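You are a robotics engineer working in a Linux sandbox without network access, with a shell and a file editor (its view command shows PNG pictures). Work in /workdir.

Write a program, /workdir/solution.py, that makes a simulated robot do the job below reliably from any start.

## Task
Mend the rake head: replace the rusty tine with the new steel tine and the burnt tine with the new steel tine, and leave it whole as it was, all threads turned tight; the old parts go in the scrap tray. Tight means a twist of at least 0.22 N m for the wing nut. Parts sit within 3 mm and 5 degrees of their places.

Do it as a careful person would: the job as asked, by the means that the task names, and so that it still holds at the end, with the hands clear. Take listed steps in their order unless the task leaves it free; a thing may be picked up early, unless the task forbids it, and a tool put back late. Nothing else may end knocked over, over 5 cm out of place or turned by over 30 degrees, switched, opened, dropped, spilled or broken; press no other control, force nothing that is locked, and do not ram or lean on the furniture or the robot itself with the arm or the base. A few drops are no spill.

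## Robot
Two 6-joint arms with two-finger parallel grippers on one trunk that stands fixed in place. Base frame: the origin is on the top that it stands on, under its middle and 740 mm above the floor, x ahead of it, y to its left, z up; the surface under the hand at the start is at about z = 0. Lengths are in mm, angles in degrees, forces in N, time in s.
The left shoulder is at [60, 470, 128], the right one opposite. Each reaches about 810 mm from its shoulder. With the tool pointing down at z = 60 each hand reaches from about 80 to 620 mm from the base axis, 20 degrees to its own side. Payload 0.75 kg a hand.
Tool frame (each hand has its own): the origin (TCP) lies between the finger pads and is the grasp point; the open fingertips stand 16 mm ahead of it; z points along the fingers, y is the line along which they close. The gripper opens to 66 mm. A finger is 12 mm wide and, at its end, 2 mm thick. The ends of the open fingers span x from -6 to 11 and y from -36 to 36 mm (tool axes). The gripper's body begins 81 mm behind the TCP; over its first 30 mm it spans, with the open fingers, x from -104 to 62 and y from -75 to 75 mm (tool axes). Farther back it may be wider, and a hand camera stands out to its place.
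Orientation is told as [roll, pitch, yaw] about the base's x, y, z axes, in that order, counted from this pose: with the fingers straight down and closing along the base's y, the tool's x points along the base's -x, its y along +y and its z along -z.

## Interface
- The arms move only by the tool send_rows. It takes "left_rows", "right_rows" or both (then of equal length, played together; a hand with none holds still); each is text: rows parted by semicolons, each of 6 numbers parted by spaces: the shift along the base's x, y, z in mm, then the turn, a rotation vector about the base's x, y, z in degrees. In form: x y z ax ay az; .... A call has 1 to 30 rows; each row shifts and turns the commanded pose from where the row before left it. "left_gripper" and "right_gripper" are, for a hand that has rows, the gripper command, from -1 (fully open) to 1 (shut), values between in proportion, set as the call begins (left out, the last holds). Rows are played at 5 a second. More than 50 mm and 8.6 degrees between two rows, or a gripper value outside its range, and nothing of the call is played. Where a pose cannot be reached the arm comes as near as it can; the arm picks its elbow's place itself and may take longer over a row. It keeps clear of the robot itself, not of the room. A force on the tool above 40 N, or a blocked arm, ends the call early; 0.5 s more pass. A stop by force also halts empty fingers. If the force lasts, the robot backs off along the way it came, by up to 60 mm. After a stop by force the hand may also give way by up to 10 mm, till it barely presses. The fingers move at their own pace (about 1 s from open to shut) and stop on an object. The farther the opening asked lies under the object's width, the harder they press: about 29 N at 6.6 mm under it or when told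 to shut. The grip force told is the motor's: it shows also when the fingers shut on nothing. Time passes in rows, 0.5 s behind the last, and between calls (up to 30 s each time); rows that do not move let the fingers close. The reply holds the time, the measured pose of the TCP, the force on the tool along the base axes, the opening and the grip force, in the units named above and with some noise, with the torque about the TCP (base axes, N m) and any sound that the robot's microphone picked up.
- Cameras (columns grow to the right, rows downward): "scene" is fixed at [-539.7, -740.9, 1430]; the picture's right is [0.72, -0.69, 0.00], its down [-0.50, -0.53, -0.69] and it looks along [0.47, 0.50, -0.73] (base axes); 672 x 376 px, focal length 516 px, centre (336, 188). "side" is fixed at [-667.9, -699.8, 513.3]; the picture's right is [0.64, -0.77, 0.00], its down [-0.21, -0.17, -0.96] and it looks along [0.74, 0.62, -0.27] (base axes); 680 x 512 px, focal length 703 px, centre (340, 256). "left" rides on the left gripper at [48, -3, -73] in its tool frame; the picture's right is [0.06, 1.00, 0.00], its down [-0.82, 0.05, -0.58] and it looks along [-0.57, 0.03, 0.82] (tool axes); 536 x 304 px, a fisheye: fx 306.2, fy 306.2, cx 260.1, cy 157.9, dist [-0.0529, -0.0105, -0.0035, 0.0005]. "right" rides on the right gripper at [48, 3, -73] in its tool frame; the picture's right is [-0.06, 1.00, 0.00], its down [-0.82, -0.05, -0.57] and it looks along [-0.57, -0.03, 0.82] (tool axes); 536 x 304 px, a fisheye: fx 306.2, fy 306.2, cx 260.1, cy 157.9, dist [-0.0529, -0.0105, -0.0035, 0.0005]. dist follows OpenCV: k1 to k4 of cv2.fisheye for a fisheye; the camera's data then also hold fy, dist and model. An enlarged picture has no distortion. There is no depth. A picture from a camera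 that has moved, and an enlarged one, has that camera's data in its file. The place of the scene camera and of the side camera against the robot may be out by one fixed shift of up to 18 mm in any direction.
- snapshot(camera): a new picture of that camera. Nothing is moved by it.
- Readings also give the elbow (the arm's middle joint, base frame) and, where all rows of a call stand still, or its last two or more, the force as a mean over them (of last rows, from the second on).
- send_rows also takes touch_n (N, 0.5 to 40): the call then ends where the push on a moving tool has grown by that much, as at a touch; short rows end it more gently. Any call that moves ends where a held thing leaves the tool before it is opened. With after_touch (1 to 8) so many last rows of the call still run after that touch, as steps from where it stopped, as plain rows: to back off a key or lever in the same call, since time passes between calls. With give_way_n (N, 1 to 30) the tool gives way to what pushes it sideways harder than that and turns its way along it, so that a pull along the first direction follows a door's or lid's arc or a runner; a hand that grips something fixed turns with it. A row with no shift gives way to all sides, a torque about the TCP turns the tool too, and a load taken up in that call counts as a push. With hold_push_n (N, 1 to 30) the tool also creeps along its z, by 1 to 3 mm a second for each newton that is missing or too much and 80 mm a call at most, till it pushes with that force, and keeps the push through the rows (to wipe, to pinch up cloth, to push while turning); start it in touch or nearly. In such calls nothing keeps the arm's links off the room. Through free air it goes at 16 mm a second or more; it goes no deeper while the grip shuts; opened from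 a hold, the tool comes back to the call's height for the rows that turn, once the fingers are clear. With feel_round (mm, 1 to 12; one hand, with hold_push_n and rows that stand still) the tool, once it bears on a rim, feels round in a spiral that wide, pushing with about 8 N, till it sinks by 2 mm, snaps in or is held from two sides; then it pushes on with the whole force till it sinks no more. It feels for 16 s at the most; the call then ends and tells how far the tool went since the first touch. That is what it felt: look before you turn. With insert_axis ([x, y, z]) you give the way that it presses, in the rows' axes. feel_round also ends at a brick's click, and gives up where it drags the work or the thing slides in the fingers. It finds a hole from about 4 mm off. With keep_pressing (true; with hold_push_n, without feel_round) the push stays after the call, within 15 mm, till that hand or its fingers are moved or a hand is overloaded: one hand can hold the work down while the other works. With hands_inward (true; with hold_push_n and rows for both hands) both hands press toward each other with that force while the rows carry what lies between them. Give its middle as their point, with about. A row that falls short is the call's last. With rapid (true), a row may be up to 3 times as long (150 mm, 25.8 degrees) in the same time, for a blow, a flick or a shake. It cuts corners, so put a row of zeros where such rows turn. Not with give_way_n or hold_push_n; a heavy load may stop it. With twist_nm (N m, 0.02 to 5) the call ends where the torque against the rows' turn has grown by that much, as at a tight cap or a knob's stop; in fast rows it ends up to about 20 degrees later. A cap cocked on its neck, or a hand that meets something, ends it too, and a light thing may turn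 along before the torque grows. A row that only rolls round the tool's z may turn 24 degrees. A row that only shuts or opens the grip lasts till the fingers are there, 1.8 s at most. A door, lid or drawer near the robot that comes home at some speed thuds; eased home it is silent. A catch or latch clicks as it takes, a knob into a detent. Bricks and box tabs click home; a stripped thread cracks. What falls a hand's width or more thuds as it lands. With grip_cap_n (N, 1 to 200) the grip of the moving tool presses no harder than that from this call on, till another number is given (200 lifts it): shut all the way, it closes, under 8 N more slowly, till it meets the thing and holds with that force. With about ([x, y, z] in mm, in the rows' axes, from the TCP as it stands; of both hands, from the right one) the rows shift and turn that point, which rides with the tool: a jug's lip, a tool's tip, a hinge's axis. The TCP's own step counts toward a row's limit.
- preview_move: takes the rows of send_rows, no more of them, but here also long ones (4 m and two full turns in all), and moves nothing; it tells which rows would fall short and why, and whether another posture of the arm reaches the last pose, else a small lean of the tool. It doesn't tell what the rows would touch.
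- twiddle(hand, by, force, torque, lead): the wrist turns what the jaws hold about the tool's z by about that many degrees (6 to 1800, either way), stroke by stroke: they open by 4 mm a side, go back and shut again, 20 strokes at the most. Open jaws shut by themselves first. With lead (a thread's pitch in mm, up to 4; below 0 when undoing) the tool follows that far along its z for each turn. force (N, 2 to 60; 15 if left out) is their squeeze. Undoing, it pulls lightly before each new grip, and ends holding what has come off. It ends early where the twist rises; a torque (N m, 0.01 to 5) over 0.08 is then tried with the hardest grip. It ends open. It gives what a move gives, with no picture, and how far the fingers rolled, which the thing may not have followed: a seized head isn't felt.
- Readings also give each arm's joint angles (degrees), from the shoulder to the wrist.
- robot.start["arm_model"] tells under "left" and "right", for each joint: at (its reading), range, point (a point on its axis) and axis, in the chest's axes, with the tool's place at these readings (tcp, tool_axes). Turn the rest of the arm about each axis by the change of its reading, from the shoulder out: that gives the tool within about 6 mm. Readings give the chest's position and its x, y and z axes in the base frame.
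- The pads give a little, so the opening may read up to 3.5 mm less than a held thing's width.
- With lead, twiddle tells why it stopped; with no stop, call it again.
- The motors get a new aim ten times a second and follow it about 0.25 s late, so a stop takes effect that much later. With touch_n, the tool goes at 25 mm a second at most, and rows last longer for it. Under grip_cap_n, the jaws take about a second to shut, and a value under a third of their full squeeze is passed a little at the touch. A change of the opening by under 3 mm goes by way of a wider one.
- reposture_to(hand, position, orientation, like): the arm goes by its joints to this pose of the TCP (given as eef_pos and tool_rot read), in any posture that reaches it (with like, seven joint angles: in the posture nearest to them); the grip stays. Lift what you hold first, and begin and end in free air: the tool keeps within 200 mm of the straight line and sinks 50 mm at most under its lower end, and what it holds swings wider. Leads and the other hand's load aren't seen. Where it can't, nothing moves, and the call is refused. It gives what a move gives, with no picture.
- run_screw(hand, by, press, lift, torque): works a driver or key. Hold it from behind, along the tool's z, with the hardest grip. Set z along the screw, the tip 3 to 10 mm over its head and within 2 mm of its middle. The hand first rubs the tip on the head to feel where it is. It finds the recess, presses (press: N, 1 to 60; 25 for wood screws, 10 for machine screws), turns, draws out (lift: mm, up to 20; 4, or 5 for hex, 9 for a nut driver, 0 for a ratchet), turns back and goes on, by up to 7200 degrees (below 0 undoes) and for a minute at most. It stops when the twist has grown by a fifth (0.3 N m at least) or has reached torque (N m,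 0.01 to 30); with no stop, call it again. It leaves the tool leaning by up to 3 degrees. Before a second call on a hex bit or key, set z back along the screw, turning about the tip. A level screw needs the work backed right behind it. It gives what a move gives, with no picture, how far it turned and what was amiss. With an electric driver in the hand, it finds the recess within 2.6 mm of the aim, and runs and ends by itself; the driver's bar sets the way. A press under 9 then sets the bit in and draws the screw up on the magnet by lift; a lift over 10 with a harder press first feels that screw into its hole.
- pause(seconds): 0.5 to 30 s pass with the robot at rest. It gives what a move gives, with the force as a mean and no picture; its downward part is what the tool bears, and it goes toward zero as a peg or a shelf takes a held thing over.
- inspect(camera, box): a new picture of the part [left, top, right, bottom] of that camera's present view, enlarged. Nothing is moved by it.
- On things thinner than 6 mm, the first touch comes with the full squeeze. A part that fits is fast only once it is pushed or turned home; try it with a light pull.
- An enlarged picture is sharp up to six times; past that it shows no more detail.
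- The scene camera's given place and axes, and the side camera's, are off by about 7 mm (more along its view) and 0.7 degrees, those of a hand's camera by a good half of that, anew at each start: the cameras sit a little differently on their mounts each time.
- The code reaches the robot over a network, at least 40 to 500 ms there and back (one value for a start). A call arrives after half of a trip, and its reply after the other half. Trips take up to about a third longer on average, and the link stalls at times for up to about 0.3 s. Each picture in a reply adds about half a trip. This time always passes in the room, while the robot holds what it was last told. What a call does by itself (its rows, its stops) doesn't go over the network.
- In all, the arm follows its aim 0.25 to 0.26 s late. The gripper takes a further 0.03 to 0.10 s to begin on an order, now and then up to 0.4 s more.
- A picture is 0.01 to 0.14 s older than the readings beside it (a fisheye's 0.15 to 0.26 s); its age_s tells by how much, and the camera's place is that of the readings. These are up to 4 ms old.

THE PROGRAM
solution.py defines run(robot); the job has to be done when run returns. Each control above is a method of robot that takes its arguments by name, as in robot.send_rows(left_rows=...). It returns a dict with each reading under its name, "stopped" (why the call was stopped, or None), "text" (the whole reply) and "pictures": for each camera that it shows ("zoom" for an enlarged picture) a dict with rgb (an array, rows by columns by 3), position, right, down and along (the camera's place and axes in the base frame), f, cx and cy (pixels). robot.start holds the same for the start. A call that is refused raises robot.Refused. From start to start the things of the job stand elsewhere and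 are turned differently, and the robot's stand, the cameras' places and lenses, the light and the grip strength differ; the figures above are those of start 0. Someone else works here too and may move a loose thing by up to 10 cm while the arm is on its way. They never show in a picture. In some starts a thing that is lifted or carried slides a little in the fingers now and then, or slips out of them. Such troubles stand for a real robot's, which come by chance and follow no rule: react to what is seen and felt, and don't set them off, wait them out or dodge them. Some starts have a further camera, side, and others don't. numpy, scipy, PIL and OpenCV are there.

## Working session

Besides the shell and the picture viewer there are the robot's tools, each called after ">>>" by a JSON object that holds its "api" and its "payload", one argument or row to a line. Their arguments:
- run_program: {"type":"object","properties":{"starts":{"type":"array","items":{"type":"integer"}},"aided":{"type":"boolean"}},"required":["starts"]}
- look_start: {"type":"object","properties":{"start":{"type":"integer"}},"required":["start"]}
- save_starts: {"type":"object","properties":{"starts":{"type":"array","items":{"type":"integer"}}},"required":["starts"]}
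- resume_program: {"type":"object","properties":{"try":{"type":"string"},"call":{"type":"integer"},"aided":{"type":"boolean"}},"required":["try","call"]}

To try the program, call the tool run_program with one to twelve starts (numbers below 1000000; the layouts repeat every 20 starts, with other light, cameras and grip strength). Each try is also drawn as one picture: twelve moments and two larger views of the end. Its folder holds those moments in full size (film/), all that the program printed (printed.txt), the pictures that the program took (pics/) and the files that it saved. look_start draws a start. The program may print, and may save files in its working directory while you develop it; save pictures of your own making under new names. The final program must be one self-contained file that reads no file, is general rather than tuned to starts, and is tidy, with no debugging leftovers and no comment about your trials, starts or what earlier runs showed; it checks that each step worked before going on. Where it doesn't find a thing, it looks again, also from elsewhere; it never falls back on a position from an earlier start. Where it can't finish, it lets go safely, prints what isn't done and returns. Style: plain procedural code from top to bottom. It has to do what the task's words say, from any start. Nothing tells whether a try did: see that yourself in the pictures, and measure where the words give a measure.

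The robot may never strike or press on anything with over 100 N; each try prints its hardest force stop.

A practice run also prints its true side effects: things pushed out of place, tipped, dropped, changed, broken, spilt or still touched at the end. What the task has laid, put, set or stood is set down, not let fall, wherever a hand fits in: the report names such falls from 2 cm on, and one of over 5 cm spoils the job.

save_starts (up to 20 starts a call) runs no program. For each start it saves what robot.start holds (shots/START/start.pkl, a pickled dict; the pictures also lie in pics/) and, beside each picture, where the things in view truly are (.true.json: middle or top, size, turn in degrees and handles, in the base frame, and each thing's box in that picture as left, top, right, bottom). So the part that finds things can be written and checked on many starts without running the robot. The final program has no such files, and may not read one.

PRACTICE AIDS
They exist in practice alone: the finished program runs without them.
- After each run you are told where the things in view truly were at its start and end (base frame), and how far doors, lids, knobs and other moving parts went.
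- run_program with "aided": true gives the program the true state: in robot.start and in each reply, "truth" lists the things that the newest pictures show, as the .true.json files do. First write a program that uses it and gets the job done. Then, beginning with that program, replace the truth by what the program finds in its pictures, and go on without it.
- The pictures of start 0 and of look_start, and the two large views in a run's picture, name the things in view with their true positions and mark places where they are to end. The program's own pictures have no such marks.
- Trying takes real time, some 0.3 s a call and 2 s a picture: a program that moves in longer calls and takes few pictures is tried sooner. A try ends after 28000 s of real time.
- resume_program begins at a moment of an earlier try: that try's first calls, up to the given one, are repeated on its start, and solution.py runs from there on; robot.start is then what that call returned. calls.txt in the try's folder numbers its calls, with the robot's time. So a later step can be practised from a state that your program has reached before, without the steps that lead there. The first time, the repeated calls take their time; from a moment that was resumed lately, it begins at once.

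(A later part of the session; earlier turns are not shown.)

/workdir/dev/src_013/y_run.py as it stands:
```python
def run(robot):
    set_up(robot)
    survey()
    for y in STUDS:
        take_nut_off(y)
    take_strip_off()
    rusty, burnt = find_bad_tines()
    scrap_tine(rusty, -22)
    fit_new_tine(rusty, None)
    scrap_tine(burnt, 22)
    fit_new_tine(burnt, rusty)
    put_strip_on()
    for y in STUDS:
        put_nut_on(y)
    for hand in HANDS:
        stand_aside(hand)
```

```bash
cd /workdir; cat src/d_move.py src/f_nuts.py
```

```text
# ---------------------------------------------------------------- moving

def send(plans, **options):
    """Plays a list of commanded poses for each hand in the plans; returns why that stopped early, or None.

    After a stop the robot aims so that each arm, sagging as it does, stays where it is.
    """
    jumps = {hand: gap(ARM[hand]['command'], poses[0]) for hand, poses in plans.items()}
    count = int(max(max(norm(jump[:3]) / 48, norm(jump[3:]) / 8.4) for jump in jumps.values())) + 1
    plans = {hand: [frame(ARM[hand]['command'][:3, 3] + jump[:3] * f, rot(jump[3:] * f) @ ARM[hand]['command'][:3, :3])
                    for f in np.arange(1, count) / count] + plans[hand] for hand, jump in jumps.items()}
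    for first in range(0, max(map(len, plans.values())), 30):
        parts = {hand: poses[first:first + 30] for hand, poses in plans.items()}
        rows = {hand + '_rows': '; '.join(' '.join('%.3f' % value for value in gap(a, b))
                                          for a, b in zip([ARM[hand]['command']] + part, part))
                for hand, part in parts.items()}
        reading = WORLD['robot'].send_rows(**rows, **options)
        take_reading(reading)
        stopped = reading['stopped'] or ('out of reach' if 'out of reach' in reading['text'] else None)
        for hand, part in parts.items():
            angles = ARM[hand]['angles']
            ARM[hand]['command'] = kinematics(hand, angles + friction(hand, angles)[0])[0] if stopped else part[-1]
            ARM[hand]['friction_cov'] += np.diag(np.square(FRICTION_DRIFT)) * (100 if stopped else 1)
        if stopped:
            return stopped
    return None


def true_angles(hand):
    return ARM[hand]['angles'] + joint_errors(hand, ARM[hand]['angles'])


def lag_of(hand):
    """How far each joint stands behind its command."""
    arm = ARM[hand]
    aim = angles_for(hand, arm['command'], arm['angles'])
    return np.zeros(6) if aim is None else aim - arm['angles']


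def sag_terms(hand, angles):
    pose, twists = kinematics(hand, angles)
    shifts = np.linalg.inv(jacobian(twists, pose[:3, 3]))[:, :3]
    return np.hstack([np.eye(6), np.diag(levers(hand, angles)), shifts.clip(-.6, .6)])


def friction(hand, angles):
    """Each joint's sag at these angles and its dead band, as learnt from the moves so far."""
    return sag_terms(hand, angles) @ ARM[hand]['friction'][6:], ARM[hand]['friction'][:6].clip(.05)


def learn_friction(hand, way):
    """Learns from the lag of the joints that last turned a known way, or that lag more than was thought possible."""
    arm, lag = ARM[hand], lag_of(hand)
    sag, band = friction(hand, arm['angles'])
    way = np.where(way == 0, np.sign(lag - sag) * (np.abs(lag - sag) > band), way)
    terms, cov = np.hstack([np.diag(way), sag_terms(hand, arm['angles'])])[way != 0], arm['friction_cov']
    noise = np.diag(np.square([.08, .12, .15, .12, .15, .15])[way != 0])
    gain = cov @ terms.T @ np.linalg.inv(terms @ cov @ terms.T + noise)
    arm['friction'] = arm['friction'] + gain @ (lag[way != 0] - terms @ arm['friction']).clip(-1, 1)
    arm['friction_cov'] = cov - gain @ terms @ cov


def realign(hand):
    """Begins afresh with an arm's friction, and sets the robot's aim to one that is known and leaves the arm where it is."""
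    arm, robot = ARM[hand], WORLD['robot']
    arm.update(friction=np.array(FRICTION_GUESS, float), friction_cov=np.diag(np.square(FRICTION_SPREAD)))
    aim = kinematics(hand, arm['angles'] + friction(hand, arm['angles'])[0])[0]
    orientation = Rotation.from_matrix(aim[:3, :3] @ DOWN).as_euler('xyz', degrees=True)
    with suppress(robot.Refused):
        take_reading(robot.reposture_to(hand=hand, position=aim[:3, 3].tolist(), orientation=orientation.tolist(),
                                        like=reading_of(hand, 'joint angles')))
        arm['command'] = aim


def commands(hand, path):
    """The poses to command for a path of true angles, each joint led by its friction; and how each ends up turning."""
    angles, true = ARM[hand]['angles'], true_angles(hand)
    sag, band = friction(hand, angles)
    most = 1 + np.maximum(1, .35 / band)
    ahead, error = ((lag_of(hand) - sag) / band).clip(-most, most), joint_errors(hand, true)
    poses, last, run = [], angles, np.zeros(6)
    for target in path:
        target = angles + target - true - joint_errors(hand, target) + error
        way = np.sign(target - last) * (np.abs(target - last) > .015)
        ahead = np.where((way != 0) & (ahead * way < .7), way * .95, ahead)
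        run = np.where(run * way < 0, 0, run) + target - last
        poses.append(kinematics(hand, target + friction(hand, target)[0] + band * ahead)[0])
        last = target
    return poses + poses[-1:], np.sign(run) * (np.abs(run) > 1)


def follow(paths, free=False, **options):
    """Takes each hand's joints along its path of true angles; in free air that teaches their friction."""
    count, plans, ways = max(3, *map(len, paths.values())), {}, {}
    before = {hand: ARM[hand]['angles'] for hand in paths}
    for hand, path in paths.items():
        knots = np.linspace(0, len(path), count + 1)[1:]
        even = [np.interp(knots, range(len(path) + 1), joint) for joint in np.transpose([true_angles(hand), *path])]
        plans[hand], ways[hand] = commands(hand, np.transpose(even))
    stopped = send(plans, **options)
    if free and any(reading_of(hand, 'force')[2] > 14 for hand in paths):
        stopped = stopped or 'a hand bears on something'
    for hand in paths if free and not stopped else ():
        moved = ARM[hand]['angles'] - before[hand]
        learn_friction(hand, np.sign(moved) * (np.abs(moved) > .08) if count == 3 else ways[hand])
    return stopped


def relaxed(hand):
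    """The command under which the large joints neither push nor pull."""
    angles = ARM[hand]['angles']
    return kinematics(hand, angles + np.r_[friction(hand, angles)[0][:3], lag_of(hand)[3:]])[0]


def press_depth(hand):
    """How far a hand may aim beyond a surface to bear on it lightly: the nearer its shoulder, the stiffer it is."""
    return min(8, 1.5 + 4 * (norm((pose_of(hand)[:3, 3] - ARM[hand]['points'][0])[:2]) / 430) ** 3)


def jaws(opening, *hands):
    return {hand + '_gripper': 1 - opening / 33 for hand in hands}


def grip(opening, *hands):
    """Eases the arms, then opens or shuts their hands."""
    send({hand: [relaxed(hand)] for hand in hands})
    send({hand: [ARM[hand]['command']] for hand in hands}, **jaws(opening, *hands))


def within_limits(hand, angles):
    if angles is None:
        return False
    low, high = ARM[hand]['limits'].T
    read = angles - WORLD['state'][ARM[hand]['slot']][6:12]
    return bool(np.all((read > low + [3, 3, 25, 3, 3, 3]) & (read < high - 3)))


def posture_for(hand, goal):
    """The joint angles, elbow up, at which a hand reaches a pose, or None."""
    arm = ARM[hand]
    seed = np.array([0, 15, 85, 0, 80, 0.])
    ahead, wanted = (point - arm['points'][0] for point in (kinematics(hand, seed)[0][:3, 3], goal[:3, 3]))
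    seed[0] = (np.arctan2(wanted[1], wanted[0]) - np.arctan2(ahead[1], ahead[0])) / RAD * arm['axes'][0, 2]
    seed[5] = gap(kinematics(hand, seed)[0], goal)[3:] @ kinematics(hand, seed)[1][3:, 5]
    angles = angles_for(hand, goal, seed)
    angles = None if angles is None else (angles + 180) % 360 - 180
    return angles if within_limits(hand, angles) else None


def straight(hand, angles, goal, speed):
    """The joint angles along a straight line to a goal, rolling the way that the wrist allows, or None."""
    start = kinematics(hand, angles)[0]
    across = np.cross(start[:3, 2], goal[:3, 2])
    swing = unit(across) * np.arctan2(norm(across), start[:3, 2] @ goal[:3, 2]) / RAD
    short, shift = rotvec(start[:3, :3].T @ rot(-swing) @ goal[:3, :3])[2], goal[:3, 3] - start[:3, 3]
    for roll in (short, short - 360 * np.sign(short)):
        path, count = [angles], int(max(norm(shift) / speed, np.hypot(norm(swing), roll) / 6.5)) + 1
        for f in np.arange(1, count + 1) / count:
            pose = frame(start[:3, 3] + shift * f, rot(swing * f) @ start[:3, :3] @ rot(UP * roll * f))
            path.append(angles_for(hand, pose, path[-1]))
            if not within_limits(hand, path[-1]):
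                break
        else:
            return path[1:]
    return None


def route(hand, goals, speed):
    path = [true_angles(hand)]
    for goal in goals:
        leg = straight(hand, path[-1], goal, speed)
        if leg is None:
            return None
        path += leg
    return path[1:]


def require(condition, complaint):
    if not condition:
        raise RuntimeError(complaint)


def move(*goals, speed=12, **options):
    """Moves hands in straight lines; each goal holds a true pose for each of them. Returns why it stopped, or None."""
    paths = {hand: route(hand, [goal[hand] for goal in goals], speed) for hand in goals[0]}
    require(all(paths.values()), 'a hand cannot reach its goal')
    return follow(paths, **options)


def lift(height, *hands, speed=12):
    return move({hand: raised(pose_of(hand), height) for hand in hands}, speed=speed)


def correction(hand, goal, point, tolerance):
    """The angles that bring a point of the tool to where it is in the goal, by the wrist if that will do; or None."""
    angles = true_angles(hand)
    pose, twists = kinematics(hand, angles)
    error = np.r_[apply(goal, point) - apply(pose, point), gap(pose, goal)[3:]]
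    if norm(error[:2]) < tolerance and abs(error[2]) < 1 + tolerance and norm(error[3:5]) < 1 + tolerance and abs(error[5]) < max(1.2, 2 * tolerance):
        return None
    step = np.zeros(6)
    joints, rows = ([3, 4, 5], [0, 1, 5]) if abs(error[2]) < .8 + tolerance else ([1, 3, 4, 5], [0, 1, 2, 5])
    effect = jacobian(twists, apply(pose, point))
    step[joints] = np.linalg.solve(effect[np.ix_(rows, joints)], error[rows])
    if norm((error - effect @ step)[3:5]) < 1.2 and norm(error[:3]) < 8 and abs(error[5]) < 15:
        return [angles + step]
    path = route(hand, [goal], 12)
    require(path, 'a hand cannot reach its goal')
    return path


def settle(goals, point=(0, 0, 0), tolerance=.6):
    """Brings each hand exactly to its goal, as judged at a point of the tool."""
    for _ in range(6):
        paths = {hand: path for hand, goal in goals.items() if (path := correction(hand, goal, point, tolerance))}
        if not paths:
            break
        require(not follow(paths, free=True), 'a hand met something')


def set_down(goals):
    """Lowers hands till what they hold has just reached the table."""
    for _ in range(3):
        if move({hand: raised(goal, -1) for hand, goal in goals.items()}, speed=4) or all(
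                pose_of(hand)[2, 3] < goal[2, 3] + 2.5 or reading_of(hand, 'force')[2] > 8 for hand, goal in goals.items()):
            break


def plumb(goals):
    """The poses right below the hands at the heights of their goals, which keeps what settling has gained."""
    return {hand: raised(pose_of(hand), goal[2, 3] - pose_of(hand)[2, 3]) for hand, goal in goals.items()}


def feel_down(goals, pressing):
    """Lowers the pressing hands to their goals, bearing lightly; returns whether they got there.

    While they are held up, all the hands feel round in widening circles.
    """
    short = lambda hand: pose_of(hand)[2, 3] - goals[hand][2, 3]
    radius = 0
    for _ in range(18):
        most = max(map(short, pressing))
        if most < 1.5 or radius > 7:
            break
        aims = {hand: raised(goal, (max(short(hand) - 1.5, 0) - press_depth(hand)) * (hand in pressing)) for hand, goal in goals.items()}
        circle = [rot(UP * angle)[0] * radius for angle in range(0, 361, 30)] if radius else []
        if move(*[{hand: frame(shift) @ aim for hand, aim in aims.items()} for shift in circle + [UP * 0]], speed=3):
            break
        radius = 0 if max(map(short, pressing)) < most - 1.5 else max(radius + .8, 1.8)
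    return most < 1.5


def load_of(hand):
    """Points on a hand and on what it carries, in the tool's frame."""
    into = inverse(pose_of(hand))
    return np.vstack([apply(into @ pose_of(name), thing['shape']['hull']) for name, thing in THING.items()
                      if carrier_of(name) == hand and len(thing['shape']['hull'])])


def obstacles(hand, leave_out=()):
    return solids([name for name in THING if carrier_of(name) == hand] + list(leave_out)).values()


def rise_clear(hand):
    """Lifts a hand straight up, as far as it reaches, till it and its load are clear of all things."""
    load, bodies = load_of(hand), obstacles(hand)
    for _ in range(9):
        if distance_to(bodies, apply(pose_of(hand), load)).min() < 8 and route(hand, [raised(pose_of(hand), 15)], 7):
            lift(15, hand, speed=7)


def travel(hand, goal, speed=35, **options):
    """Takes a hand through free air to a goal, by the simplest way that keeps clear of all things."""
    start, load, bodies = pose_of(hand), load_of(hand), obstacles(hand)
    margin = min(20, *(distance_to(bodies, apply(pose, load)).min() - 1.5 for pose in (start, goal)))
    ways = []
    stay, back, home = frame(), frame((-80, 0, 0)), frame((30, 110 * side_of(hand), 0))
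    for first, last in ((stay, stay), (back, stay), (stay, back), (home, stay), (stay, home), (back, back), (home, home)):
        for height in (0, 170, 210, 250, 300):
            leave, arrive = (raised(pose, max(0, height - pose[2, 3])) for pose in (start, goal))
            stops = [start, leave, first @ leave, last @ arrive, arrive, goal]
            ways.append([b for a, b in zip(stops, stops[1:]) if b is goal or norm(gap(a, b)) > 1])
    best = (-1, None)
    for way in ways:
        path = route(hand, way, speed)
        if path:
            poses = [kinematics(hand, a + (b - a) * f)[0] for a, b in zip(path, path[1:]) for f in (0, .5)] + [goal]
            best = max(best, (min(distance_to(bodies, apply(pose, load)).min() for pose in poses), path), key=lambda b: b[0])
            if best[0] >= margin:
                break
    room, path = best
    require(path and room >= min(margin, 5), 'the %s hand has no free way' % hand)
    require(not follow({hand: path}, free=True, **options), 'the %s hand was stopped on its way' % hand)


def roll(hand, degrees, opening, press=0, pace=23, **options):
    """Sets the jaws, then turns the last joint alone, anticlockwise from above, while aiming so much lower."""
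    start, count = ARM[hand]['command'], int(abs(degrees) / pace) + 1
    poses = [start @ frame(rotation=rot(-UP * degrees * f)) for f in np.linspace(0, 1, count + 1)]
    pressed = [start, *(raised(pose, -press) for pose in poses), poses[-1]]
    return send({hand: pressed if press else poses}, **jaws(opening, hand), **options)


# ---------------------------------------------------------------- the wing nuts

NUT_OPEN = 54   # the opening that clears the wings
NUT_GRIP = 21   # the TCP's height over the nut's foot
WING_TIPS = 14  # their height over it
THREAD = 8.4    # how far a nut rises before it is off the thread


def nut_grasps(nut):
    """The tool's poses with the jaws at a nut's wing tips, those most nearly along its axis first."""
    pose = pose_of(nut)
    place, point = apply(pose, UP * WING_TIPS), UP * (NUT_GRIP - WING_TIPS)
    if tilt_of(pose) > 45:
        place[2], point = apply(pose, NUT['contour'][:, :3])[:, 2].min() + 8, PINCH
    grasps = [pointing_down(place + UP * lean / 16, yaw_of(pose) + flip, lean) @ frame(-point)
              for lean in (LEANS if whereabouts(nut) == 'table' else [0]) for flip in (0, 180)]
    return sorted(grasps, key=lambda grasp: grasp[:3, 2] @ pose[:3, 2])


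def nearest_nut_grasp(hand, nut, height=0):
    return backed(nearest_pose(hand, nut_grasps(nut)), height)


def nut_height(nut):
    return (inverse(pose_of('rake')) @ pose_of(nut))[2, 3] - NUT_SEAT


def see_nut(view, nut):
    """Finds a nut near its noted place, at any heading; on its stud it also tells the filter where the rake is."""
    start = pose_of(nut)
    guesses = [upright(start[:3, 3], yaw) @ frame(rotation=start[:3, :3]) for yaw in range(0, 180, 30)]
    if whereabouts(nut) != 'rake':
        return see(view, nut, guesses, [2.5, 2.5, 2, 3, 3, 10])
    pose = spot(view, NUT, guesses, [2.5, 2.5, 1.5, 0, 0, 10])
    if pose is not None:
        confirm(view, nut, (0, 0, 0), pose[:3, 3], 1.5)
        THING[nut]['pose'] = THING[nut]['pose'] @ upright((0, 0, 0), yaw_of(pose) - yaw_of(start))
    return pose is not None


def see_held_nut(view, nut):
    hand = view['hand']
    guesses = [pose_of(hand) @ pose for pose in pitched(THING[nut]['pose'], WING_TIPS, (0, 15, -15, 30, -30, 45, -45))]
    require(holds(hand, NUT) and see(view, nut, guesses, [2, .7, 2.5, 2, 6, 6]), 'a wing nut does not show in the jaws')


def find_nut(nut):
    if whereabouts(nut) == 'lost':
        poses = [upright((0, nut[1], NUT_SEAT + height), yaw) for height in (8, 4, 0) for yaw in range(0, 180, 30)]
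        find_again(nut, STEEL, [('rake', poses, -1)])
        loosen(nut, [0, 0, 1, 0, 0, 0])


def reach_round_nut(hand, nut, grasp):
    """Brings the open jaws from above to either side of a nut's wing tips."""
    stand_aside(other(hand))
    travel(hand, backed(grasp, 45), **jaws(NUT_OPEN, hand))
    expect(nut, see_nut(look(hand), nut), 'a wing nut is not where it was')
    settle({hand: nearest_nut_grasp(hand, nut, 28)}, tolerance=1.5)
    require(not move({hand: nearest_nut_grasp(hand, nut, 1)}, speed=7, free=True), 'a hand met something at a wing nut')
    centre_on_nut(hand, nut)


def centre_on_nut(hand, nut):
    loosen('rake', [.3, .3, .05, 0, 0, .05])
    expect(nut, see_nut(look(hand), nut), 'a wing nut does not show between the jaws')
    settle({hand: nearest_nut_grasp(hand, nut)}, tolerance=.7)


def wrist_roll(hand, angles=None):
    """The last joint's angle, counted anticlockwise from above."""
    angles = ARM[hand]['angles'] if angles is None else angles
    return angles[5] * np.sign(kinematics(hand, angles)[1][5, 5])


def rolled_most_nearly(hand, poses, degrees):
    rolls = [(abs(wrist_roll(hand, angles) - degrees), k) for k, pose in enumerate(poses)
             if (angles := posture_for(hand, pose)) is not None]
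    require(rolls, 'a stud is out of reach')
    return poses[min(rolls)[1]]


def reach_round_stud(hand, nut, way):
    """Brings the open jaws round a nut on its stud, with the wrist wound up for turning it that way."""
    reach_round_nut(hand, nut, rolled_most_nearly(hand, nut_grasps(nut), -60 * way))


def stroke(hand, nut, way, **options):
    """Grips a nut and turns it as far as the wrist's quarter turn that way; returns why that stopped early, or None."""
    send({hand: [relaxed(hand)]})
    before = wrist_roll(hand)
    stopped = roll(hand, way * max(90 - way * before, 5), 0, **options)
    turned = (wrist_roll(hand) - before) * (opening_of(hand) > 30)
    rise = np.clip(PITCH * turned / 360, -max(nut_height(nut), 0), max(THREAD + 1 - nut_height(nut), 0))
    THING[nut]['pose'] = THING[nut]['pose'] @ upright(UP * rise, turned)
    loosen(nut, [0, 0, .15 if way > 0 else .4, 0, 0, 0])
    return stopped


def swing_back(hand, nut, way, look_again):
    """Opens the jaws, turns them back by half a turn if the wrist allows that, and centres them on the nut anew.

    Jaws that have slipped off the wing tips come down on the nut afresh.
    """
    if not holds(hand, NUT):
        grip(NUT_OPEN, hand)
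        lift(35, hand)
        return reach_round_stud(hand, nut, way)
    roll(hand, -way * 180 * (way * wrist_roll(hand) > 20), NUT_OPEN)
    if look_again:
        centre_on_nut(hand, nut)
    else:
        settle({hand: nearest_nut_grasp(hand, nut)}, tolerance=1.8)


def unscrew(hand, nut):
    """Turns a nut off its stud and lifts it clear."""
    reach_round_stud(hand, nut, 1)
    risen = nut_height(nut)
    for count in range(1, 30):
        before = nut_height(nut)
        stroke(hand, nut, 1)
        risen += nut_height(nut) - before
        if holds(hand, NUT) and (risen > THREAD or nut_height(nut) > THREAD + .8) and lift_nut(hand, nut):
            return
        swing_back(hand, nut, 1, count in (1, 4, 8) or risen > THREAD - .7)
    require(False, 'a wing nut does not come off')


def lift_nut(hand, nut):
    """Pulls lightly at a nut and lifts it if it is off the thread; else leaves the hand where it was."""
    start, pull = pose_of(hand), 3 + press_depth(hand)
    lift(pull, hand, speed=3)
    if pose_of(hand)[2, 3] - start[2, 3] < .4 * pull:
        move({hand: start}, speed=5)
        return False
    note(nut, NUT, hand, frame(UP * NUT_GRIP, DOWN))
    move({hand: raised(start, 32)}, speed=8)
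    see_held_nut(look(hand), nut)
    return True


def standing_pose(nut, place, yaw):
    """The tool's pose that sets the nut in it on the table, as nearly upright as the hand may lean there."""
    held = THING[nut]['pose']
    tool = pointing_down((0, 0, 0), yaw, np.clip(pitch_of(held), -32, 45))
    points = apply(tool @ held, NUT['contour'][:, :3])
    return frame(place - [*(tool @ held)[:2, 3], points[:, 2].min()]) @ tool


def park_nut(hand, nut):
    """Stands the nut in the hand on the table."""
    stand_aside(other(hand))
    place = parking_place(hand, on_rake(nut[1], 0))
    tool = best_pose(hand, [standing_pose(nut, place, yaw) for yaw in range(0, 360, 30)])
    require(tool is not None, 'there is no room to put a wing nut down')
    travel(hand, raised(tool, 40))
    see_held_nut(look(hand), nut)
    tool = standing_pose(nut, place, yaw_of(tool))
    settle({hand: raised(tool, 14)}, tolerance=2)
    set_down({hand: tool})
    require(holds(hand, NUT), 'a wing nut has left the jaws')
    grip(NUT_OPEN, hand)
    put(nut, None, upright(pose_of(nut)[:3, 3] * [1, 1, 0], yaw_of(pose_of(nut))))
    lift(40, hand)
    expect(nut, see_nut(look(hand), nut) and tilt_of(pose_of(nut)) < 15, 'a wing nut does not stand where it was put')


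def pick_up_nut(hands, nut):
    """Takes a loose nut, with the first of these hands if that can be."""
    hand, grasp = grasp_for(hands, nut, nut_grasps(nut), NUT_OPEN)
    reach_round_nut(hand, nut, grasp)
    close_on(hand, nut, inverse(nearest_nut_grasp(hand, nut)) @ pose_of(nut))
    move({hand: backed(pose_of(hand), 45)})
    see_held_nut(look(hand), nut)


def take_nut_off(y):
    hand, nut = nearest_hand(on_rake(y, 0)), ('nut', y)
    find_nut(nut)
    if whereabouts(nut) == 'rake':
        unscrew(hand, nut)
    elif whereabouts(nut) == 'table':
        pick_up_nut([hand, other(hand)], nut)
    park_nut(whereabouts(nut), nut)


def slip_nut_over(hand, nut, y):
    """Brings the nut in the hand over a stud, lowers it onto the start of the thread and lets go."""
    above = on_rake(y, STUD_TOP + 24 + NUT_GRIP)
    stand_aside(other(hand))
    travel(hand, rolled_most_nearly(hand, [pointing_down(above, yaw) for yaw in range(0, 360, 15)], 90))
    see_held_nut(look(hand), nut)
    yaw, beside = yaw_of(pose_of(nut)), -13 * pose_of(hand)[:3, 0] * [1, 1, 0]
    at = lambda height, shift=0: {hand: carried_to(hand, nut, upright(on_rake(y, STUD_TOP + height) + shift, yaw))}
    foot = lambda: in_hand(hand, nut)[:3, 3]
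    settle(at(10, beside), foot(), 2)
    view = look(hand)
    see_held_nut(view, nut)
    require(anchor(view, 'rake', STUD, (0, y, STUD_TOP), NUT_SEAT), 'a stud does not show')
    settle(at(9), foot(), 1.5)
    settle(at(4.5), foot(), .5)
    feel_down(plumb(at(-5)), [hand])
    for degrees in (-30, 30, 0):
        see_held_nut(look(hand), nut)
        offset = pose_of(nut)[:3, 3] - on_rake(y, STUD_TOP)
        if offset[2] < -3 and norm(offset[:2]) < 3.5 and tilt_of(pose_of(nut)) < 10:
            grip(NUT_OPEN, hand)
            seated = upright((0, y, NUT_SEAT + 8), yaw_of(pose_of(nut)) - yaw_of(pose_of('rake')))
            return note(nut, NUT, 'rake', seated, [0, 0, 1, 0, 0, 0])
        roll(hand, degrees, 0)
    require(False, 'a wing nut does not go onto its stud')


def twist_of(hand):
    return reading_of(hand, 'wrist_torque')[2]


def tighten(hand, idle):
    """Turns on by small steps while the twist rises; returns whether it came safely over what the task asks."""
    twists = [0]
    while holds(hand, NUT) and np.mean(twists[-2:]) < .31 and max(.02 * len(twists) - .05, max(twists) - .12) < max(twists[-2:]):
        roll(hand, -3, 0)
        twists.append(twist_of(hand) - idle)
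    fingers_clear = pose_of(hand)[2, 3] > on_rake(0, NUT_SEAT)[2] + 17
    return fingers_clear and max(twists) > .27


def run_down(hand, nut):
    """Turns a nut down its stud and tightens it; returns whether it came tight."""
    idle, near = [.1], False  # the twists that the wrist's own friction gives
    for count in range(1, 26):
        near = near or nut_height(nut) < 1.7
        care = dict(pace=8, twist_nm=.13) if near else dict(twist_nm=.3)
        stopped = stroke(hand, nut, -1, press=(press_depth(hand) + 2) * (nut_height(nut) > 6.5), **care)
        if stopped and tighten(hand, np.median(idle)):
            return True
        if stopped or not holds(hand, NUT):
            near = True
        elif not near:
            idle.append(twist_of(hand))
        swing_back(hand, nut, -1, count % 3 == 1 or near)
    return False


def sits_true(nut):
    """Whether a nut is held by both wing tips and nearly along the fingers."""
    held = THING[nut]['pose']
    return tilt_of(held) > 165 and abs(held[1, 2]) < .08 and held[2, 3] > NUT_GRIP - 3.5


def put_nut_on(y):
    hand, nut = nearest_hand(on_rake(y, 0)), ('nut', y)
    find_nut(nut)
    if whereabouts(nut) == 'table':
        pick_up_nut([hand, other(hand)], nut)
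    if whereabouts(nut) in HANDS and not (whereabouts(nut) == hand and sits_true(nut)):
        park_nut(whereabouts(nut), nut)
        pick_up_nut([hand], nut)
    if whereabouts(nut) == hand:
        slip_nut_over(hand, nut, y)
        centre_on_nut(hand, nut)
    else:
        reach_round_stud(hand, nut, -1)
    tight = run_down(hand, nut)
    grip(NUT_OPEN, hand)
    lift(35, hand)
    expect(nut, see_nut(look(hand), nut), 'a wing nut does not show on its stud')
    stuck = nut_height(nut) > 3.5
    if stuck:
        unscrew(hand, nut)
    require(tight and not stuck, 'a wing nut did not come tight on its stud')
```

```bash
cd /workdir; cat src/g_strip.py src/h_tines.py src/y_run.py
```

```text
# ---------------------------------------------------------------- the keeper strip, which both hands carry by its ends

STRIP_OPEN = 46
STRIP_GRIP = 20  # the TCP's height over the strip's underside
END_HOLE = STUDS[-1]


def strip_grasps(pose, half=END_HOLE):
    """Each tool's pose at its end hole of a strip at this pose, with the camera looking inward."""
    return {hand: pointing_down(apply(pose, (0, half * side_of(hand), STRIP_GRIP)), yaw_of(pose) - 90 * side_of(hand))
            for hand in HANDS}


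def strip_at(pose):
    """Each tool's pose with which the carried strip is at this pose."""
    grasps = strip_grasps(pose, norm(gap(pose_of('left end'), pose_of('right end'))[:3]) / 2)
    return {hand: grasps[hand] @ frame(UP * STRIP_GRIP - in_hand(hand, hand + ' end')[:3, 3]) for hand in HANDS}


def carried_strip():
    """The level pose of the carried strip."""
    left, right = (pose_of(hand + ' end')[:3, 3] for hand in HANDS)
    return upright((left + right) / 2, heading(left - right) - 90)


def strip_level(height):
    """The pose right above or below the carried strip at a height of the rake."""
    return raised(carried_strip(), on_rake(0, height)[2] - carried_strip()[2, 3])


def see_strip(hand):
    """Finds a hand's end of the strip: by its edges, and by its end hole or the stud in that."""
    y = END_HOLE * side_of(hand)
    if whereabouts('strip') == 'rake':
        view = look(hand)
        return strip_on_rake(view) and anchor(view, 'rake', STUD, (0, y, STUD_TOP), NUT_SEAT)
    view = look(hand, needed=['strip'])
    return view['good'] and anchor(view, 'strip', STRIP_HOLE, (0, y, STRIP_HEIGHT))


def strip_on_rake(view):
    points = apply(pose_of('rake'), [(x, y, NUT_SEAT) for x in (-9, 9) for y in range(-195, 196, 5)])
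    return share_in(view, GREEN, points[norm(points - view['pose'][:3, 3]).argsort()[:50]]) > .7


def find_strip():
    """Finds the lost strip, on the rake or on the table."""
    last = pose_of('strip')[:3, 3]
    if strip_on_rake(look_down_on('left', on_rake(100, 0), 250)):
        return note('strip', STRIP, 'rake', frame(UP * STRIP_SEAT), [.5, .5, .1, 0, 0, .15])
    for view in views_round(last):
        before, seen = memory(), search(view, 'strip', STRIP, np.arange(-60, 61, 2))
        if seen is not None:
            note('strip', STRIP, None, seen, [50, 50, 0, 0, 0, 20])
            if best_fit(view, ['strip'], [seen @ frame((0, y, 0)) for y in (0, -16, 16, -32, 32)]):
                return
        recall(before)
    require(False, 'the keeper strip is nowhere to be seen')


def see_held_strip(hand):
    """Finds anew how a hand holds its end of the strip; returns the picture."""
    loosen(hand + ' end', [.3, 1.5, 1.5, 1.5, .7, .5])
    view = look(hand, needed=[hand + ' end'])
    seen = anchor(view, hand + ' end', STRIP_HOLE, (0, 0, STRIP_HEIGHT)) or view['good']
    require(holds(hand, STRIP_END) and seen, 'the keeper strip does not show in the jaws')
    return view


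def pick_up_strip():
    if whereabouts('strip') == 'lost':
        find_strip()
    loosen('strip', [.5, .5, 0, 0, 0, .15] if whereabouts('strip') == 'rake' else [2, 2, 0, 0, 0, 1])
    for hand in HANDS:
        travel(hand, raised(strip_grasps(pose_of('strip'))[hand], 45), **jaws(STRIP_OPEN, hand))
        expect('strip', see_strip(hand), 'the keeper strip is not where it was')
    settle(strip_grasps(raised(pose_of('strip'), 26)), tolerance=1.5)
    require(not move(strip_grasps(pose_of('strip')), speed=7, free=True), 'a hand met something at the keeper strip')
    expect('strip', all([see_strip(hand) for hand in HANDS]), 'the keeper strip is not between the jaws')
    settle(strip_grasps(pose_of('strip')))
    grip(0, *HANDS)
    expect('strip', all(holds(hand, STRIP_END) for hand in HANDS), 'the jaws missed the keeper strip')
    for hand in HANDS:
        end = pose_of('strip') @ upright((0, END_HOLE * side_of(hand), 0), 90 + 90 * side_of(hand))
        note(hand + ' end', STRIP_END, hand, inverse(pose_of(hand)) @ end, [1, 1, 1, 0, 0, 0])
    lose('strip')
    require(not lift(42, *HANDS, speed=4), 'the keeper strip does not come up')
    for hand in HANDS:
        see_held_strip(hand)


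def carry_strip(*poses):
    """Carries the strip through some level poses, turning it by small steps."""
    stops = [carried_strip()]
    for pose in poses:
        start, step = stops[-1], gap(stops[-1], pose)
        count = int(abs(step[5]) / 5) + 1
        stops += [upright(start[:3, 3] + step[:3] * f, yaw_of(start) + step[5] * f) for f in np.arange(1, count + 1) / count]
    require(not move(*map(strip_at, stops[1:]), speed=16), 'the keeper strip was stopped on its way')


def let_go_of_strip():
    grip(STRIP_OPEN, *HANDS)
    for hand in HANDS:
        del THING[hand + ' end']
    lift(45, *HANDS)


def raise_strip():
    """Lifts the carried strip straight up till it is higher than the studs."""
    for _ in range(3):
        if min(pose_of(hand + ' end')[2, 3] for hand in HANDS) < on_rake(0, STUD_TOP + 6)[2]:
            require(not move(strip_at(strip_level(STUD_TOP + 14)), speed=7), 'the keeper strip does not come up')


def lay_strip_down():
    place = strip_place()
    raise_strip()
    carry_strip(raised(place, STUD_TOP + 14), raised(place, 25))
    for hand in HANDS:
        see_held_strip(hand)
    set_down(strip_at(place))
    require(all(holds(hand, STRIP_END) for hand in HANDS), 'the keeper strip has left the jaws')
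    note('strip', STRIP, None, place, [3, 3, 0, 0, 0, 1])
    let_go_of_strip()
    expect('strip', all([see_strip(hand) for hand in HANDS]), 'the keeper strip does not lie where it was put')


def take_strip_off():
    if 'left end' not in THING:
        pick_up_strip()
    lay_strip_down()


def thread_strip():
    """Lowers the strip over the studs, one end first, which then guides the other; returns whether it got down."""
    first = min(HANDS, key=press_depth)
    goals = strip_at(pose_of('rake') @ frame(UP * (STUD_TOP - 5)))
    if not feel_down({hand: raised(goal, 13 * (hand != first)) for hand, goal in goals.items()}, [first]):
        return False
    for height in (STUD_TOP - 6, STUD_TOP - 15, STRIP_SEAT + 2.5):
        if not feel_down(strip_at(strip_level(height)), HANDS):
            return False
    move({hand: raised(pose_of(hand), -press_depth(hand) - 1.5) for hand in HANDS}, speed=3)
    for hand in HANDS:
        see_held_strip(hand)
    offsets = np.array([pose_of(hand + ' end')[:3, 3] - on_rake(END_HOLE * side_of(hand), STRIP_SEAT) for hand in HANDS])
    return offsets[:, 2].max() < 4 and norm(offsets[:, :2]).max() < 6


def put_strip_on():
    if 'left end' not in THING:
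        pick_up_strip()
    over = lambda x, height: pose_of('rake') @ frame((x, 0, STUD_TOP + height))
    raise_strip()
    carry_strip(over(-45, 14))
    loosen('rake', [.4, .4, .05, 0, 0, .08])
    for hand in HANDS:
        anchor(see_held_strip(hand), 'rake', STUD, (0, END_HOLE * side_of(hand), STUD_TOP), STRIP_SEAT)
    carry_strip(over(0, 12))
    for hand in HANDS:
        see_held_strip(hand)
    settle(strip_at(over(0, 7)), UP * STRIP_GRIP)
    require(thread_strip(), 'the keeper strip does not go over the studs')
    note('strip', STRIP, 'rake', frame(UP * STRIP_SEAT), [.5, .5, .1, 0, 0, .15])
    let_go_of_strip()
    expect('strip', all([see_strip(hand) for hand in HANDS]), 'the keeper strip does not lie on the tines')


# ---------------------------------------------------------------- the tines

TINE_OPEN = 28
TINE_RISE = TINE_LENGTH - HEAD_HEIGHT  # how far a seated tine rises before its tip is out
NECK = 5                               # how far below its top a tine is held
BLOCK_HEADS = [(x, y, 127) for x in (-25, 25) for y in (-28, 28)]
BLOCK_TOP = 72


def tine_yaw(hand):
    """The heading with the fingers on either side of the row of studs, and the camera toward the shoulder."""
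    return yaw_of(pose_of('rake')) - 90 * side_of(hand)


def tine_grasp(hand, head, lean):
    return pointing_down(head - UP * (5.5 - lean / 16), tine_yaw(hand), lean) @ frame(-PINCH)


def lean_at(hand, y):
    """The least lean with which a hand reaches high enough to draw a tine through a hole of the rake."""
    top = on_rake(y, STRIP_SEAT + TINE_RISE + 16)
    return next((lean for lean in range(0, 46, 2) if posture_for(hand, tine_grasp(hand, top, lean)) is not None), 90)


def head_colours():
    """The colour of each tine's head, from the picture that sees it from most nearly above."""
    best = {y: (0, None) for y in TINE_HOLES}
    disc = np.array([[(x, y, 0) for x in range(-3, 4)] for y in range(-3, 4)])
    for hand in HANDS:
        view = look_down_on(hand, on_rake(100 * side_of(hand), 0), 250)
        for y in TINE_HOLES:
            pixels = project(view, on_rake(y, STRIP_SEAT) + disc)
            steepness = unit(view['pose'][:3, 3] - on_rake(y, STRIP_SEAT))[2]
            if (pixels > 0).all() and (pixels < view['size'] - 1).all() and steepness > best[y][0]:
                best[y] = steepness, np.median(sample(view['rgb'], pixels), (0, 1))
    return {y: colour for y, (_, colour) in best.items() if colour is not None}


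def find_bad_tines():
    """Notes the rusty tine and the burnt one; returns their holes."""
    colours = head_colours()
    brightness = {y: colour.mean() for y, colour in colours.items()}
    redness = {y: chroma(colour) @ (1, -1) for y, colour in colours.items()}
    burnt = min(colours, key=brightness.get)
    rusty = max((y for y in colours if y != burnt), key=redness.get)
    require(brightness[burnt] < .7 * np.median(list(brightness.values()))
            and redness[rusty] > np.median(list(redness.values())) + .25, 'the bad tines cannot be told from the good')
    note('rusty tine', TINE, 'rake', frame((0, rusty, STRIP_SEAT)))
    note('burnt tine', TINE, 'rake', frame((0, burnt, STRIP_SEAT)))
    return rusty, burnt


def see_held_tine(hand, name, floor=-1):
    """Finds how a tine hangs in the jaws; returns the picture. A slant that takes its tip out of view is kept as noted."""
    view, before = take(hand, apply(pose_of(hand), PINCH + UP * 35), 200), THING[name]['pose']
    swings = [*np.arange(-16, 25, 8) - pitch_of(before)] + [0] * int(not -20 < pitch_of(before) < 45)
    guesses = [pose_of(hand) @ pose for pose in pitched(before, -NECK, swings)]
    require(holds(hand, TINE) and see(view, name, guesses, [1.2, .4, 1.8, .8, 2.5, 0], floor, 1), 'a tine does not show in the jaws')
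    held = THING[name]['pose']
    if 20 < pitch_of(held) < pitch_of(before):
        THING[name]['pose'] = pitched(held, -NECK, [pitch_of(before) - pitch_of(held)])[0]
    return view


def see_standing_tine(view, name):
    """A tine may lean in the block; in the rake it stands true and tells the filter where that is."""
    if whereabouts(name) == 'rake':
        return anchor(view, name, TINE, (0, 0, 0), BEAM_TOP - 1)
    return see(view, name, [pose_of(name)], [2, 2, 0, 2.5, 2.5, 0], BLOCK_TOP)


def see_lying_tine(view, name, spread=2.5):
    pose = pose_of(name)
    return see(view, name, [pose @ frame(UP * shift) for shift in (0, -spread * 2, spread * 2)], [spread] * 3 + [3, 3, 0])


def find_tine(name):
    if whereabouts(name) == 'lost':
        seats = [('rake', [frame((0, y, STRIP_SEAT))], BEAM_TOP - 1) for y in TINE_HOLES]
        seats += [('block', [frame(head)], BLOCK_TOP) for head in BLOCK_HEADS]
        find_again(name, {'rusty tine': RUST, 'burnt tine': SOOT}.get(name, STEEL), seats)


def choose_new_tine(hand, name):
    """Notes one of the tines that stand in the block."""
    loosen('block', [2, 2, 0, 0, 0, 1])
    view = look_down_on(hand, pose_of('block')[:3, 3], 235)
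    if view['share'].get('block', 0) < .45:
        require(any(find_block(view) for view in views_round(pose_of('block')[:3, 3])), 'the new tines are not to be seen')
        view = look_down_on(hand, pose_of('block')[:3, 3], 235)
    pose = spot(view, TINE, [pose_of('block') @ frame(head) for head in BLOCK_HEADS], [2.5, 2.5, 0, 2.5, 2.5, 0], BLOCK_TOP)
    note(name, TINE, 'block', frame() if pose is None else inverse(pose_of('block')) @ pose)
    expect(name, pose is not None, 'there is no new tine in the block')


def draw_tine(hand, name, lean):
    """Grips the head of a standing tine and draws it straight up out of its hole."""
    require(lean < 90, 'a tine is out of reach')
    grasp, in_rake = lambda: tine_grasp(hand, pose_of(name)[:3, 3], lean), whereabouts(name) == 'rake'
    stand_aside(other(hand))
    travel(hand, raised(grasp(), 45), **jaws(TINE_OPEN, hand))
    seen = see_standing_tine(look(hand), name)
    settle({hand: raised(grasp(), 18)}, PINCH, 1.2)
    expect(name, see_standing_tine(look(hand), name) or seen, 'a tine is not where it was')
    require(not move({hand: grasp()}, speed=6, free=True), 'a hand met something at a tine')
    settle({hand: grasp()}, PINCH, .8)
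    close_on(hand, name, inverse(grasp()) @ upright(pose_of(name)[:3, 3], tine_yaw(hand)))
    goal = raised(pose_of(hand), TINE_RISE + 14 if in_rake else 55)
    for _ in range(3):
        if pose_of(hand)[2, 3] < goal[2, 3] - 5:
            move({hand: goal}, speed=7)
    require(holds(hand, TINE) and pose_of(hand)[2, 3] > goal[2, 3] - 8, 'a tine does not come out')
    if in_rake:
        loosen('rake', [.5, .5, .05, 0, 0, .1])
        move({hand: frame(pose_of('rake')[:3, 0] * -70) @ goal})


def lying_grasps(name):
    neck, way = apply(pose_of(name), -UP * NECK) + UP, heading(pose_of(name)[:, 2])
    return [pointing_down(neck, way + flip, lean) @ frame(-PINCH) for lean in LEANS for flip in (0, 180)]


def pick_up_tine(hands, name):
    """Takes a lying tine by its head, with the first of these hands if that can be."""
    hand, first = grasp_for(hands, name, lying_grasps(name), TINE_OPEN)
    grasp = lambda height: backed(nearest_pose(hand, lying_grasps(name)), height)
    stand_aside(other(hand))
    travel(hand, backed(first, 60))
    for height in (24, 7):
        expect(name, see_lying_tine(look(hand), name), 'a tine is not where it lay')
        settle({hand: grasp(height)}, PINCH, 1)
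    move({hand: grasp(0)}, speed=3)
    pitch = pitch_of(inverse(grasp(0)) @ pose_of(name))
    close_on(hand, name, frame(PINCH, rot((0, pitch, 0)) @ DOWN) @ frame(UP * NECK))
    move({hand: backed(pose_of(hand), 110)}, speed=10)
    see_held_tine(hand, name)


def straighten_tine(hand, name, lean):
    """Pushes a tine's shaft against the side of the beam, till it has turned in the jaws and is upright at this lean."""
    held = THING[name]['pose']
    slant, pivot = np.clip(pitch_of(held) - lean, -35, 35), apply(held, -UP * NECK)
    ways = [[pose_of('rake') @ pointing_down((side * away, y, BEAM_TOP + 38), 90 - 90 * side * np.sign(slant), lean + more) @ frame(-pivot)
             for away, more in ((115, slant), (25, slant), (22, 0), (60, 0))] for y in (100, -100, 60, -60) for side in (-1, 1)]
    ways = [way for way in ways if all(posture_for(hand, raised(pose, 20)) is not None for pose in way)]
    start = best_pose(hand, [way[0] for way in ways])
    require(start is not None, 'there is no way to set a tine straight')
    travel(hand, start)
    move(*[{hand: pose} for pose in next(way for way in ways if way[0] is start)[1:]], speed=7)
    THING[name]['pose'] = pitched(held, -NECK, [lean - pitch_of(held)])[0]
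    lift(50, hand)
    see_held_tine(hand, name)


def arc_down(name, place):
    """The upright tool's poses in which a tine, its tip on a surface, turns in the jaws till it lies along a place's x."""
    held, length = THING[name]['pose'], TINE_LENGTH - NECK
    way = -1 if pitch_of(held) < -10 else 1
    return [place @ frame((length * np.sin(slant) - 52 * way, 0, length * np.cos(slant)), DOWN) @ frame(-apply(held, -UP * NECK))
            for slant in np.linspace(np.clip(pitch_of(held), -86, 86), 86 * way, 9) * RAD]


def bring_tine_over(hand, name, places, leave_out=()):
    """Takes the tine in the hand to the best of some places for laying it down; returns that and a picture from there."""
    ends = [raised(arc_down(name, place)[-1], 110) for place in places]
    end = best_pose(hand, ends, leave_out)
    require(end is not None, 'there is no way to lay a tine down')
    place = next(place for place, pose in zip(places, ends) if pose is end)
    travel(hand, raised(arc_down(name, place)[0], 55))
    view = look(hand)
    see_held_tine(hand, name)
    return place, view


def lay_tine_down(hand, name, place):
    """Stands the tine's tip on the surface, lowers its head and lets go; returns a picture from above."""
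    arc = arc_down(name, place)
    require(not move({hand: raised(arc[0], 12)}, free=True), 'a tine was stopped on its way')
    move({hand: raised(arc[0], -press_depth(hand))}, speed=3)
    offset = np.clip(pose_of(hand)[2, 3] - arc[0][2, 3], -4, 6) - 1
    move(*[{hand: raised(pose, offset)} for pose in arc[1:]], speed=7)
    require(holds(hand, TINE), 'a tine has left the jaws')
    head = apply(pose_of(name), -UP * NECK)
    way = np.sign((head - place[:3, 3]) @ place[:3, 0])
    grip(TINE_OPEN, hand)
    put(name, None, frame((*head[:2], place[2, 3] + 6.7), place[:3, :3] @ rot((0, 87.5 * way, 0))) @ frame(UP * NECK))
    lift(60, hand)
    return look_down_on(hand, place[:3, 3], 200)


def lay_tine_aside(hand, name):
    place = parking_place(hand, np.array([100., 0, 0]))
    place = bring_tine_over(hand, name, [upright(place, yaw) for yaw in (90, -90)])[0]
    expect(name, see_lying_tine(lay_tine_down(hand, name, place), name, 4), 'a tine does not lie where it was put')


def fetch_tine(hand, name, lean):
    """Gets a tine into a hand from wherever it is."""
    if whereabouts(name) in ('rake', 'block'):
        draw_tine(hand, name, lean_at(hand, THING[name]['pose'][1, 3]) if whereabouts(name) == 'rake' else lean)
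    if whereabouts(name) == 'table':
        pick_up_tine([hand, other(hand)], name)
    if whereabouts(name) == other(hand) or abs(pitch_of(THING[name]['pose'])) > 100:
        lay_tine_aside(whereabouts(name), name)
        pick_up_tine([hand], name)


def see_tray():
    """Finds the tray anew; if it is not where it was thought to be, a second look from right above it follows."""
    for _ in range(2):
        before = pose_of('tray')[:3, 3]
        require(any(map(find_tray, views_round(before))), 'the scrap tray is not to be seen')
        if norm(pose_of('tray')[:3, 3] - before) < 15:
            break


def tray_in_place(view, least):
    rim = [(x, y, 16) for x in range(-64, 65, 4) for y in range(-68, 69, 4) if max(abs(x), abs(y) - 4) > 52]
    return share_in(view, RED, apply(pose_of('tray'), rim)) > least


def in_tray(name):
    ends = apply(inverse(pose_of('tray')) @ pose_of(name), [(0, 0, 0), (0, 0, -TINE_LENGTH)])
    return whereabouts(name) in ('table', 'tray') and np.abs(ends[:, :2]).max() < 80 and ends[:, 2].max() < 30


def scrap_tine(name, aside):
    """Lays an old tine in the scrap tray, so far aside from its middle."""
    see_tray()
    find_tine(name)
    if not in_tray(name):
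        hand = nearest_hand(pose_of('tray')[:3, 3])
        fetch_tine(hand, name, 0)
        see_held_tine(hand, name)
        places = [pose_of('tray') @ upright((aside, 0, TRAY_FLOOR), yaw) for yaw in (90, -90)]
        place, view = bring_tine_over(hand, name, places, ['tray'])
        require(tray_in_place(view, .84), 'the scrap tray is not where it was')
        view = lay_tine_down(hand, name, place)
        expect(name, tray_in_place(view, .7) and see_lying_tine(view, name, 4) and in_tray(name), 'an old tine does not lie in the tray')
    put(name, 'tray', pose_of(name))


def insert_tine(hand, name, y):
    """Threads the tine in the hand through a hole of the rake, seats it and lets go."""
    at = lambda x, rise: {hand: carried_to(hand, name, upright(apply(pose_of('rake'), (x, y, STRIP_SEAT + rise)), tine_yaw(hand)))}
    tip = lambda: apply(THING[name]['pose'], -UP * TINE_LENGTH)
    swung = lambda held: abs(pitch_of(THING[name]['pose']) - pitch_of(held))
    stand_aside(other(hand))
    if pitch_of(THING[name]['pose']) > 22 or posture_for(hand, at(0, TINE_RISE + 13)[hand]) is None:
        straighten_tine(hand, name, lean_at(hand, y) + 2)
    travel(hand, at(-55, TINE_RISE + 13)[hand])
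    for _ in range(5):
        require(not move(at(-11, TINE_RISE + 12), free=True), 'a new tine was stopped on its way')
        look(hand)
        before = THING[name]['pose']
        view = see_held_tine(hand, name)
        if swung(before) > 3:
            continue
        require(anchor(view, 'rake', BEAM_HOLE, (0, y, BEAM_TOP)), 'the empty hole does not show')
        settle(at(0, TINE_RISE + 5), tip(), .6)
        move(plumb(at(0, TINE_RISE - 9 - press_depth(hand))), speed=3)
        before, sunk = THING[name]['pose'], apply(pose_of(hand), tip()) - on_rake(y, BEAM_TOP)
        see_held_tine(hand, name, BEAM_TOP)
        if sunk[2] < -5 and norm(sunk[:2]) < 4 and swung(before) < 15:
            THING[name]['pose'] = before
            break
        lift(25, hand, speed=6)
    else:
        require(False, 'a new tine does not go into its hole')
    move(at(0, -press_depth(hand)), speed=7)
    require(holds(hand, TINE) and pose_of(name)[2, 3] < on_rake(y, STRIP_SEAT + 8)[2], 'a new tine does not go home')
    grip(TINE_OPEN, hand)
    note(name, TINE, 'rake', frame((0, y, STRIP_SEAT)))
    lift(45, hand)
    expect(name, see_standing_tine(look(hand), name), 'a new tine does not show in its hole')


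def fit_tine(hand, name, y):
    """Puts a new tine into a hole of the rake."""
    if name not in THING:
        choose_new_tine(hand, name)
    find_tine(name)
    if whereabouts(name) != 'rake' or THING[name]['pose'][1, 3] != y:
        fetch_tine(hand, name, lean_at(hand, y))
        insert_tine(hand, name, y)


# ---------------------------------------------------------------- the job

def laden(hand):
    """Whether the jaws are shut on something thicker than a stud."""
    return gripping(hand) and opening_of(hand) > 8.5


def back_off(hand):
    if pose_of(hand)[2, 3] < 185:
        lift(35, hand, speed=7)
    rise_clear(hand)


def regain_footing():
    """After a trouble: notes what has left the jaws, lets go of what is not being carried, and backs off."""
    for hand in HANDS:
        unsettle(hand, 2)
    if 'left end' in THING:
        if all(holds(hand, STRIP_END) for hand in HANDS):
            return
        note('strip', STRIP, None, carried_strip())
        lose('strip')
        for hand in HANDS:
            if holds(hand, STRIP_END):
                move({hand: raised(pose_of(hand), STRIP_GRIP - pose_of(hand)[2, 3])}, speed=5, touch_n=12)
        let_go_of_strip()
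    for hand in HANDS:
        for name in carried_by(hand):
            if laden(hand):
                back_off(hand)
            if not holds(hand, THING[name]['shape']):
                if laden(hand):
                    lower_and_release(hand)
                lose(name)
        if not carried_by(hand):
            grip(np.clip(opening_of(hand) + 16, TINE_OPEN, 66), hand)
            back_off(hand)
        realign(hand)


def attempt(step, *arguments):
    """Runs a step; after a trouble it is taken up again from the state that things are in then."""
    for tries in range(8):
        try:
            if tries:
                regain_footing()
            return step(*arguments)
        except Exception as trouble:
            complaint = str(trouble)
            print('trouble:', complaint)
    raise RuntimeError(complaint)


def empty_hands():
    regain_footing()
    if 'left end' in THING:
        lay_strip_down()
    for hand in HANDS:
        for name in carried_by(hand):
            (park_nut if THING[name]['shape'] is NUT else lay_tine_aside)(hand, name)


def withdraw():
    grip(66, *HANDS)
    for hand in HANDS:
        stand_aside(hand)


def mend(to_do):
    """Does the job, and strikes each of its stages off the list when that is done."""
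    attempt(survey)
    for y in STUDS:
        attempt(take_nut_off, y)
    attempt(take_strip_off)
    rusty, burnt = attempt(find_bad_tines)
    hand = nearest_hand(pose_of('block')[:3, 3])

    attempt(scrap_tine, 'rusty tine', 22)
    attempt(fit_tine, hand, 'first new tine', rusty)
    to_do.pop(0)

    attempt(scrap_tine, 'burnt tine', -22)
    if lean_at(hand, burnt) <= 14:
        attempt(fit_tine, hand, 'second new tine', burnt)
    else:  # the hand at the block is too far from this hole, so the other one passes the first tine on
        attempt(fit_tine, other(hand), 'first new tine', burnt)
        attempt(fit_tine, hand, 'second new tine', rusty)
    to_do.pop(0)

    attempt(put_strip_on)
    to_do.pop(0)
    for y in STUDS:
        attempt(put_nut_on, y)
    to_do.pop(0)


def run(robot):
    to_do = ['replacing the rusty tine', 'replacing the burnt tine', 'putting the keeper strip back', 'tightening the wing nuts']
    set_up(robot)
    with suppress(RuntimeError):
        mend(to_do)
    with suppress(RuntimeError):
        attempt(empty_hands)
    with suppress(RuntimeError):
        attempt(withdraw)
    print('Not done: %s.' % ', '.join(to_do) if to_do else 'The rake head is mended.')
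```

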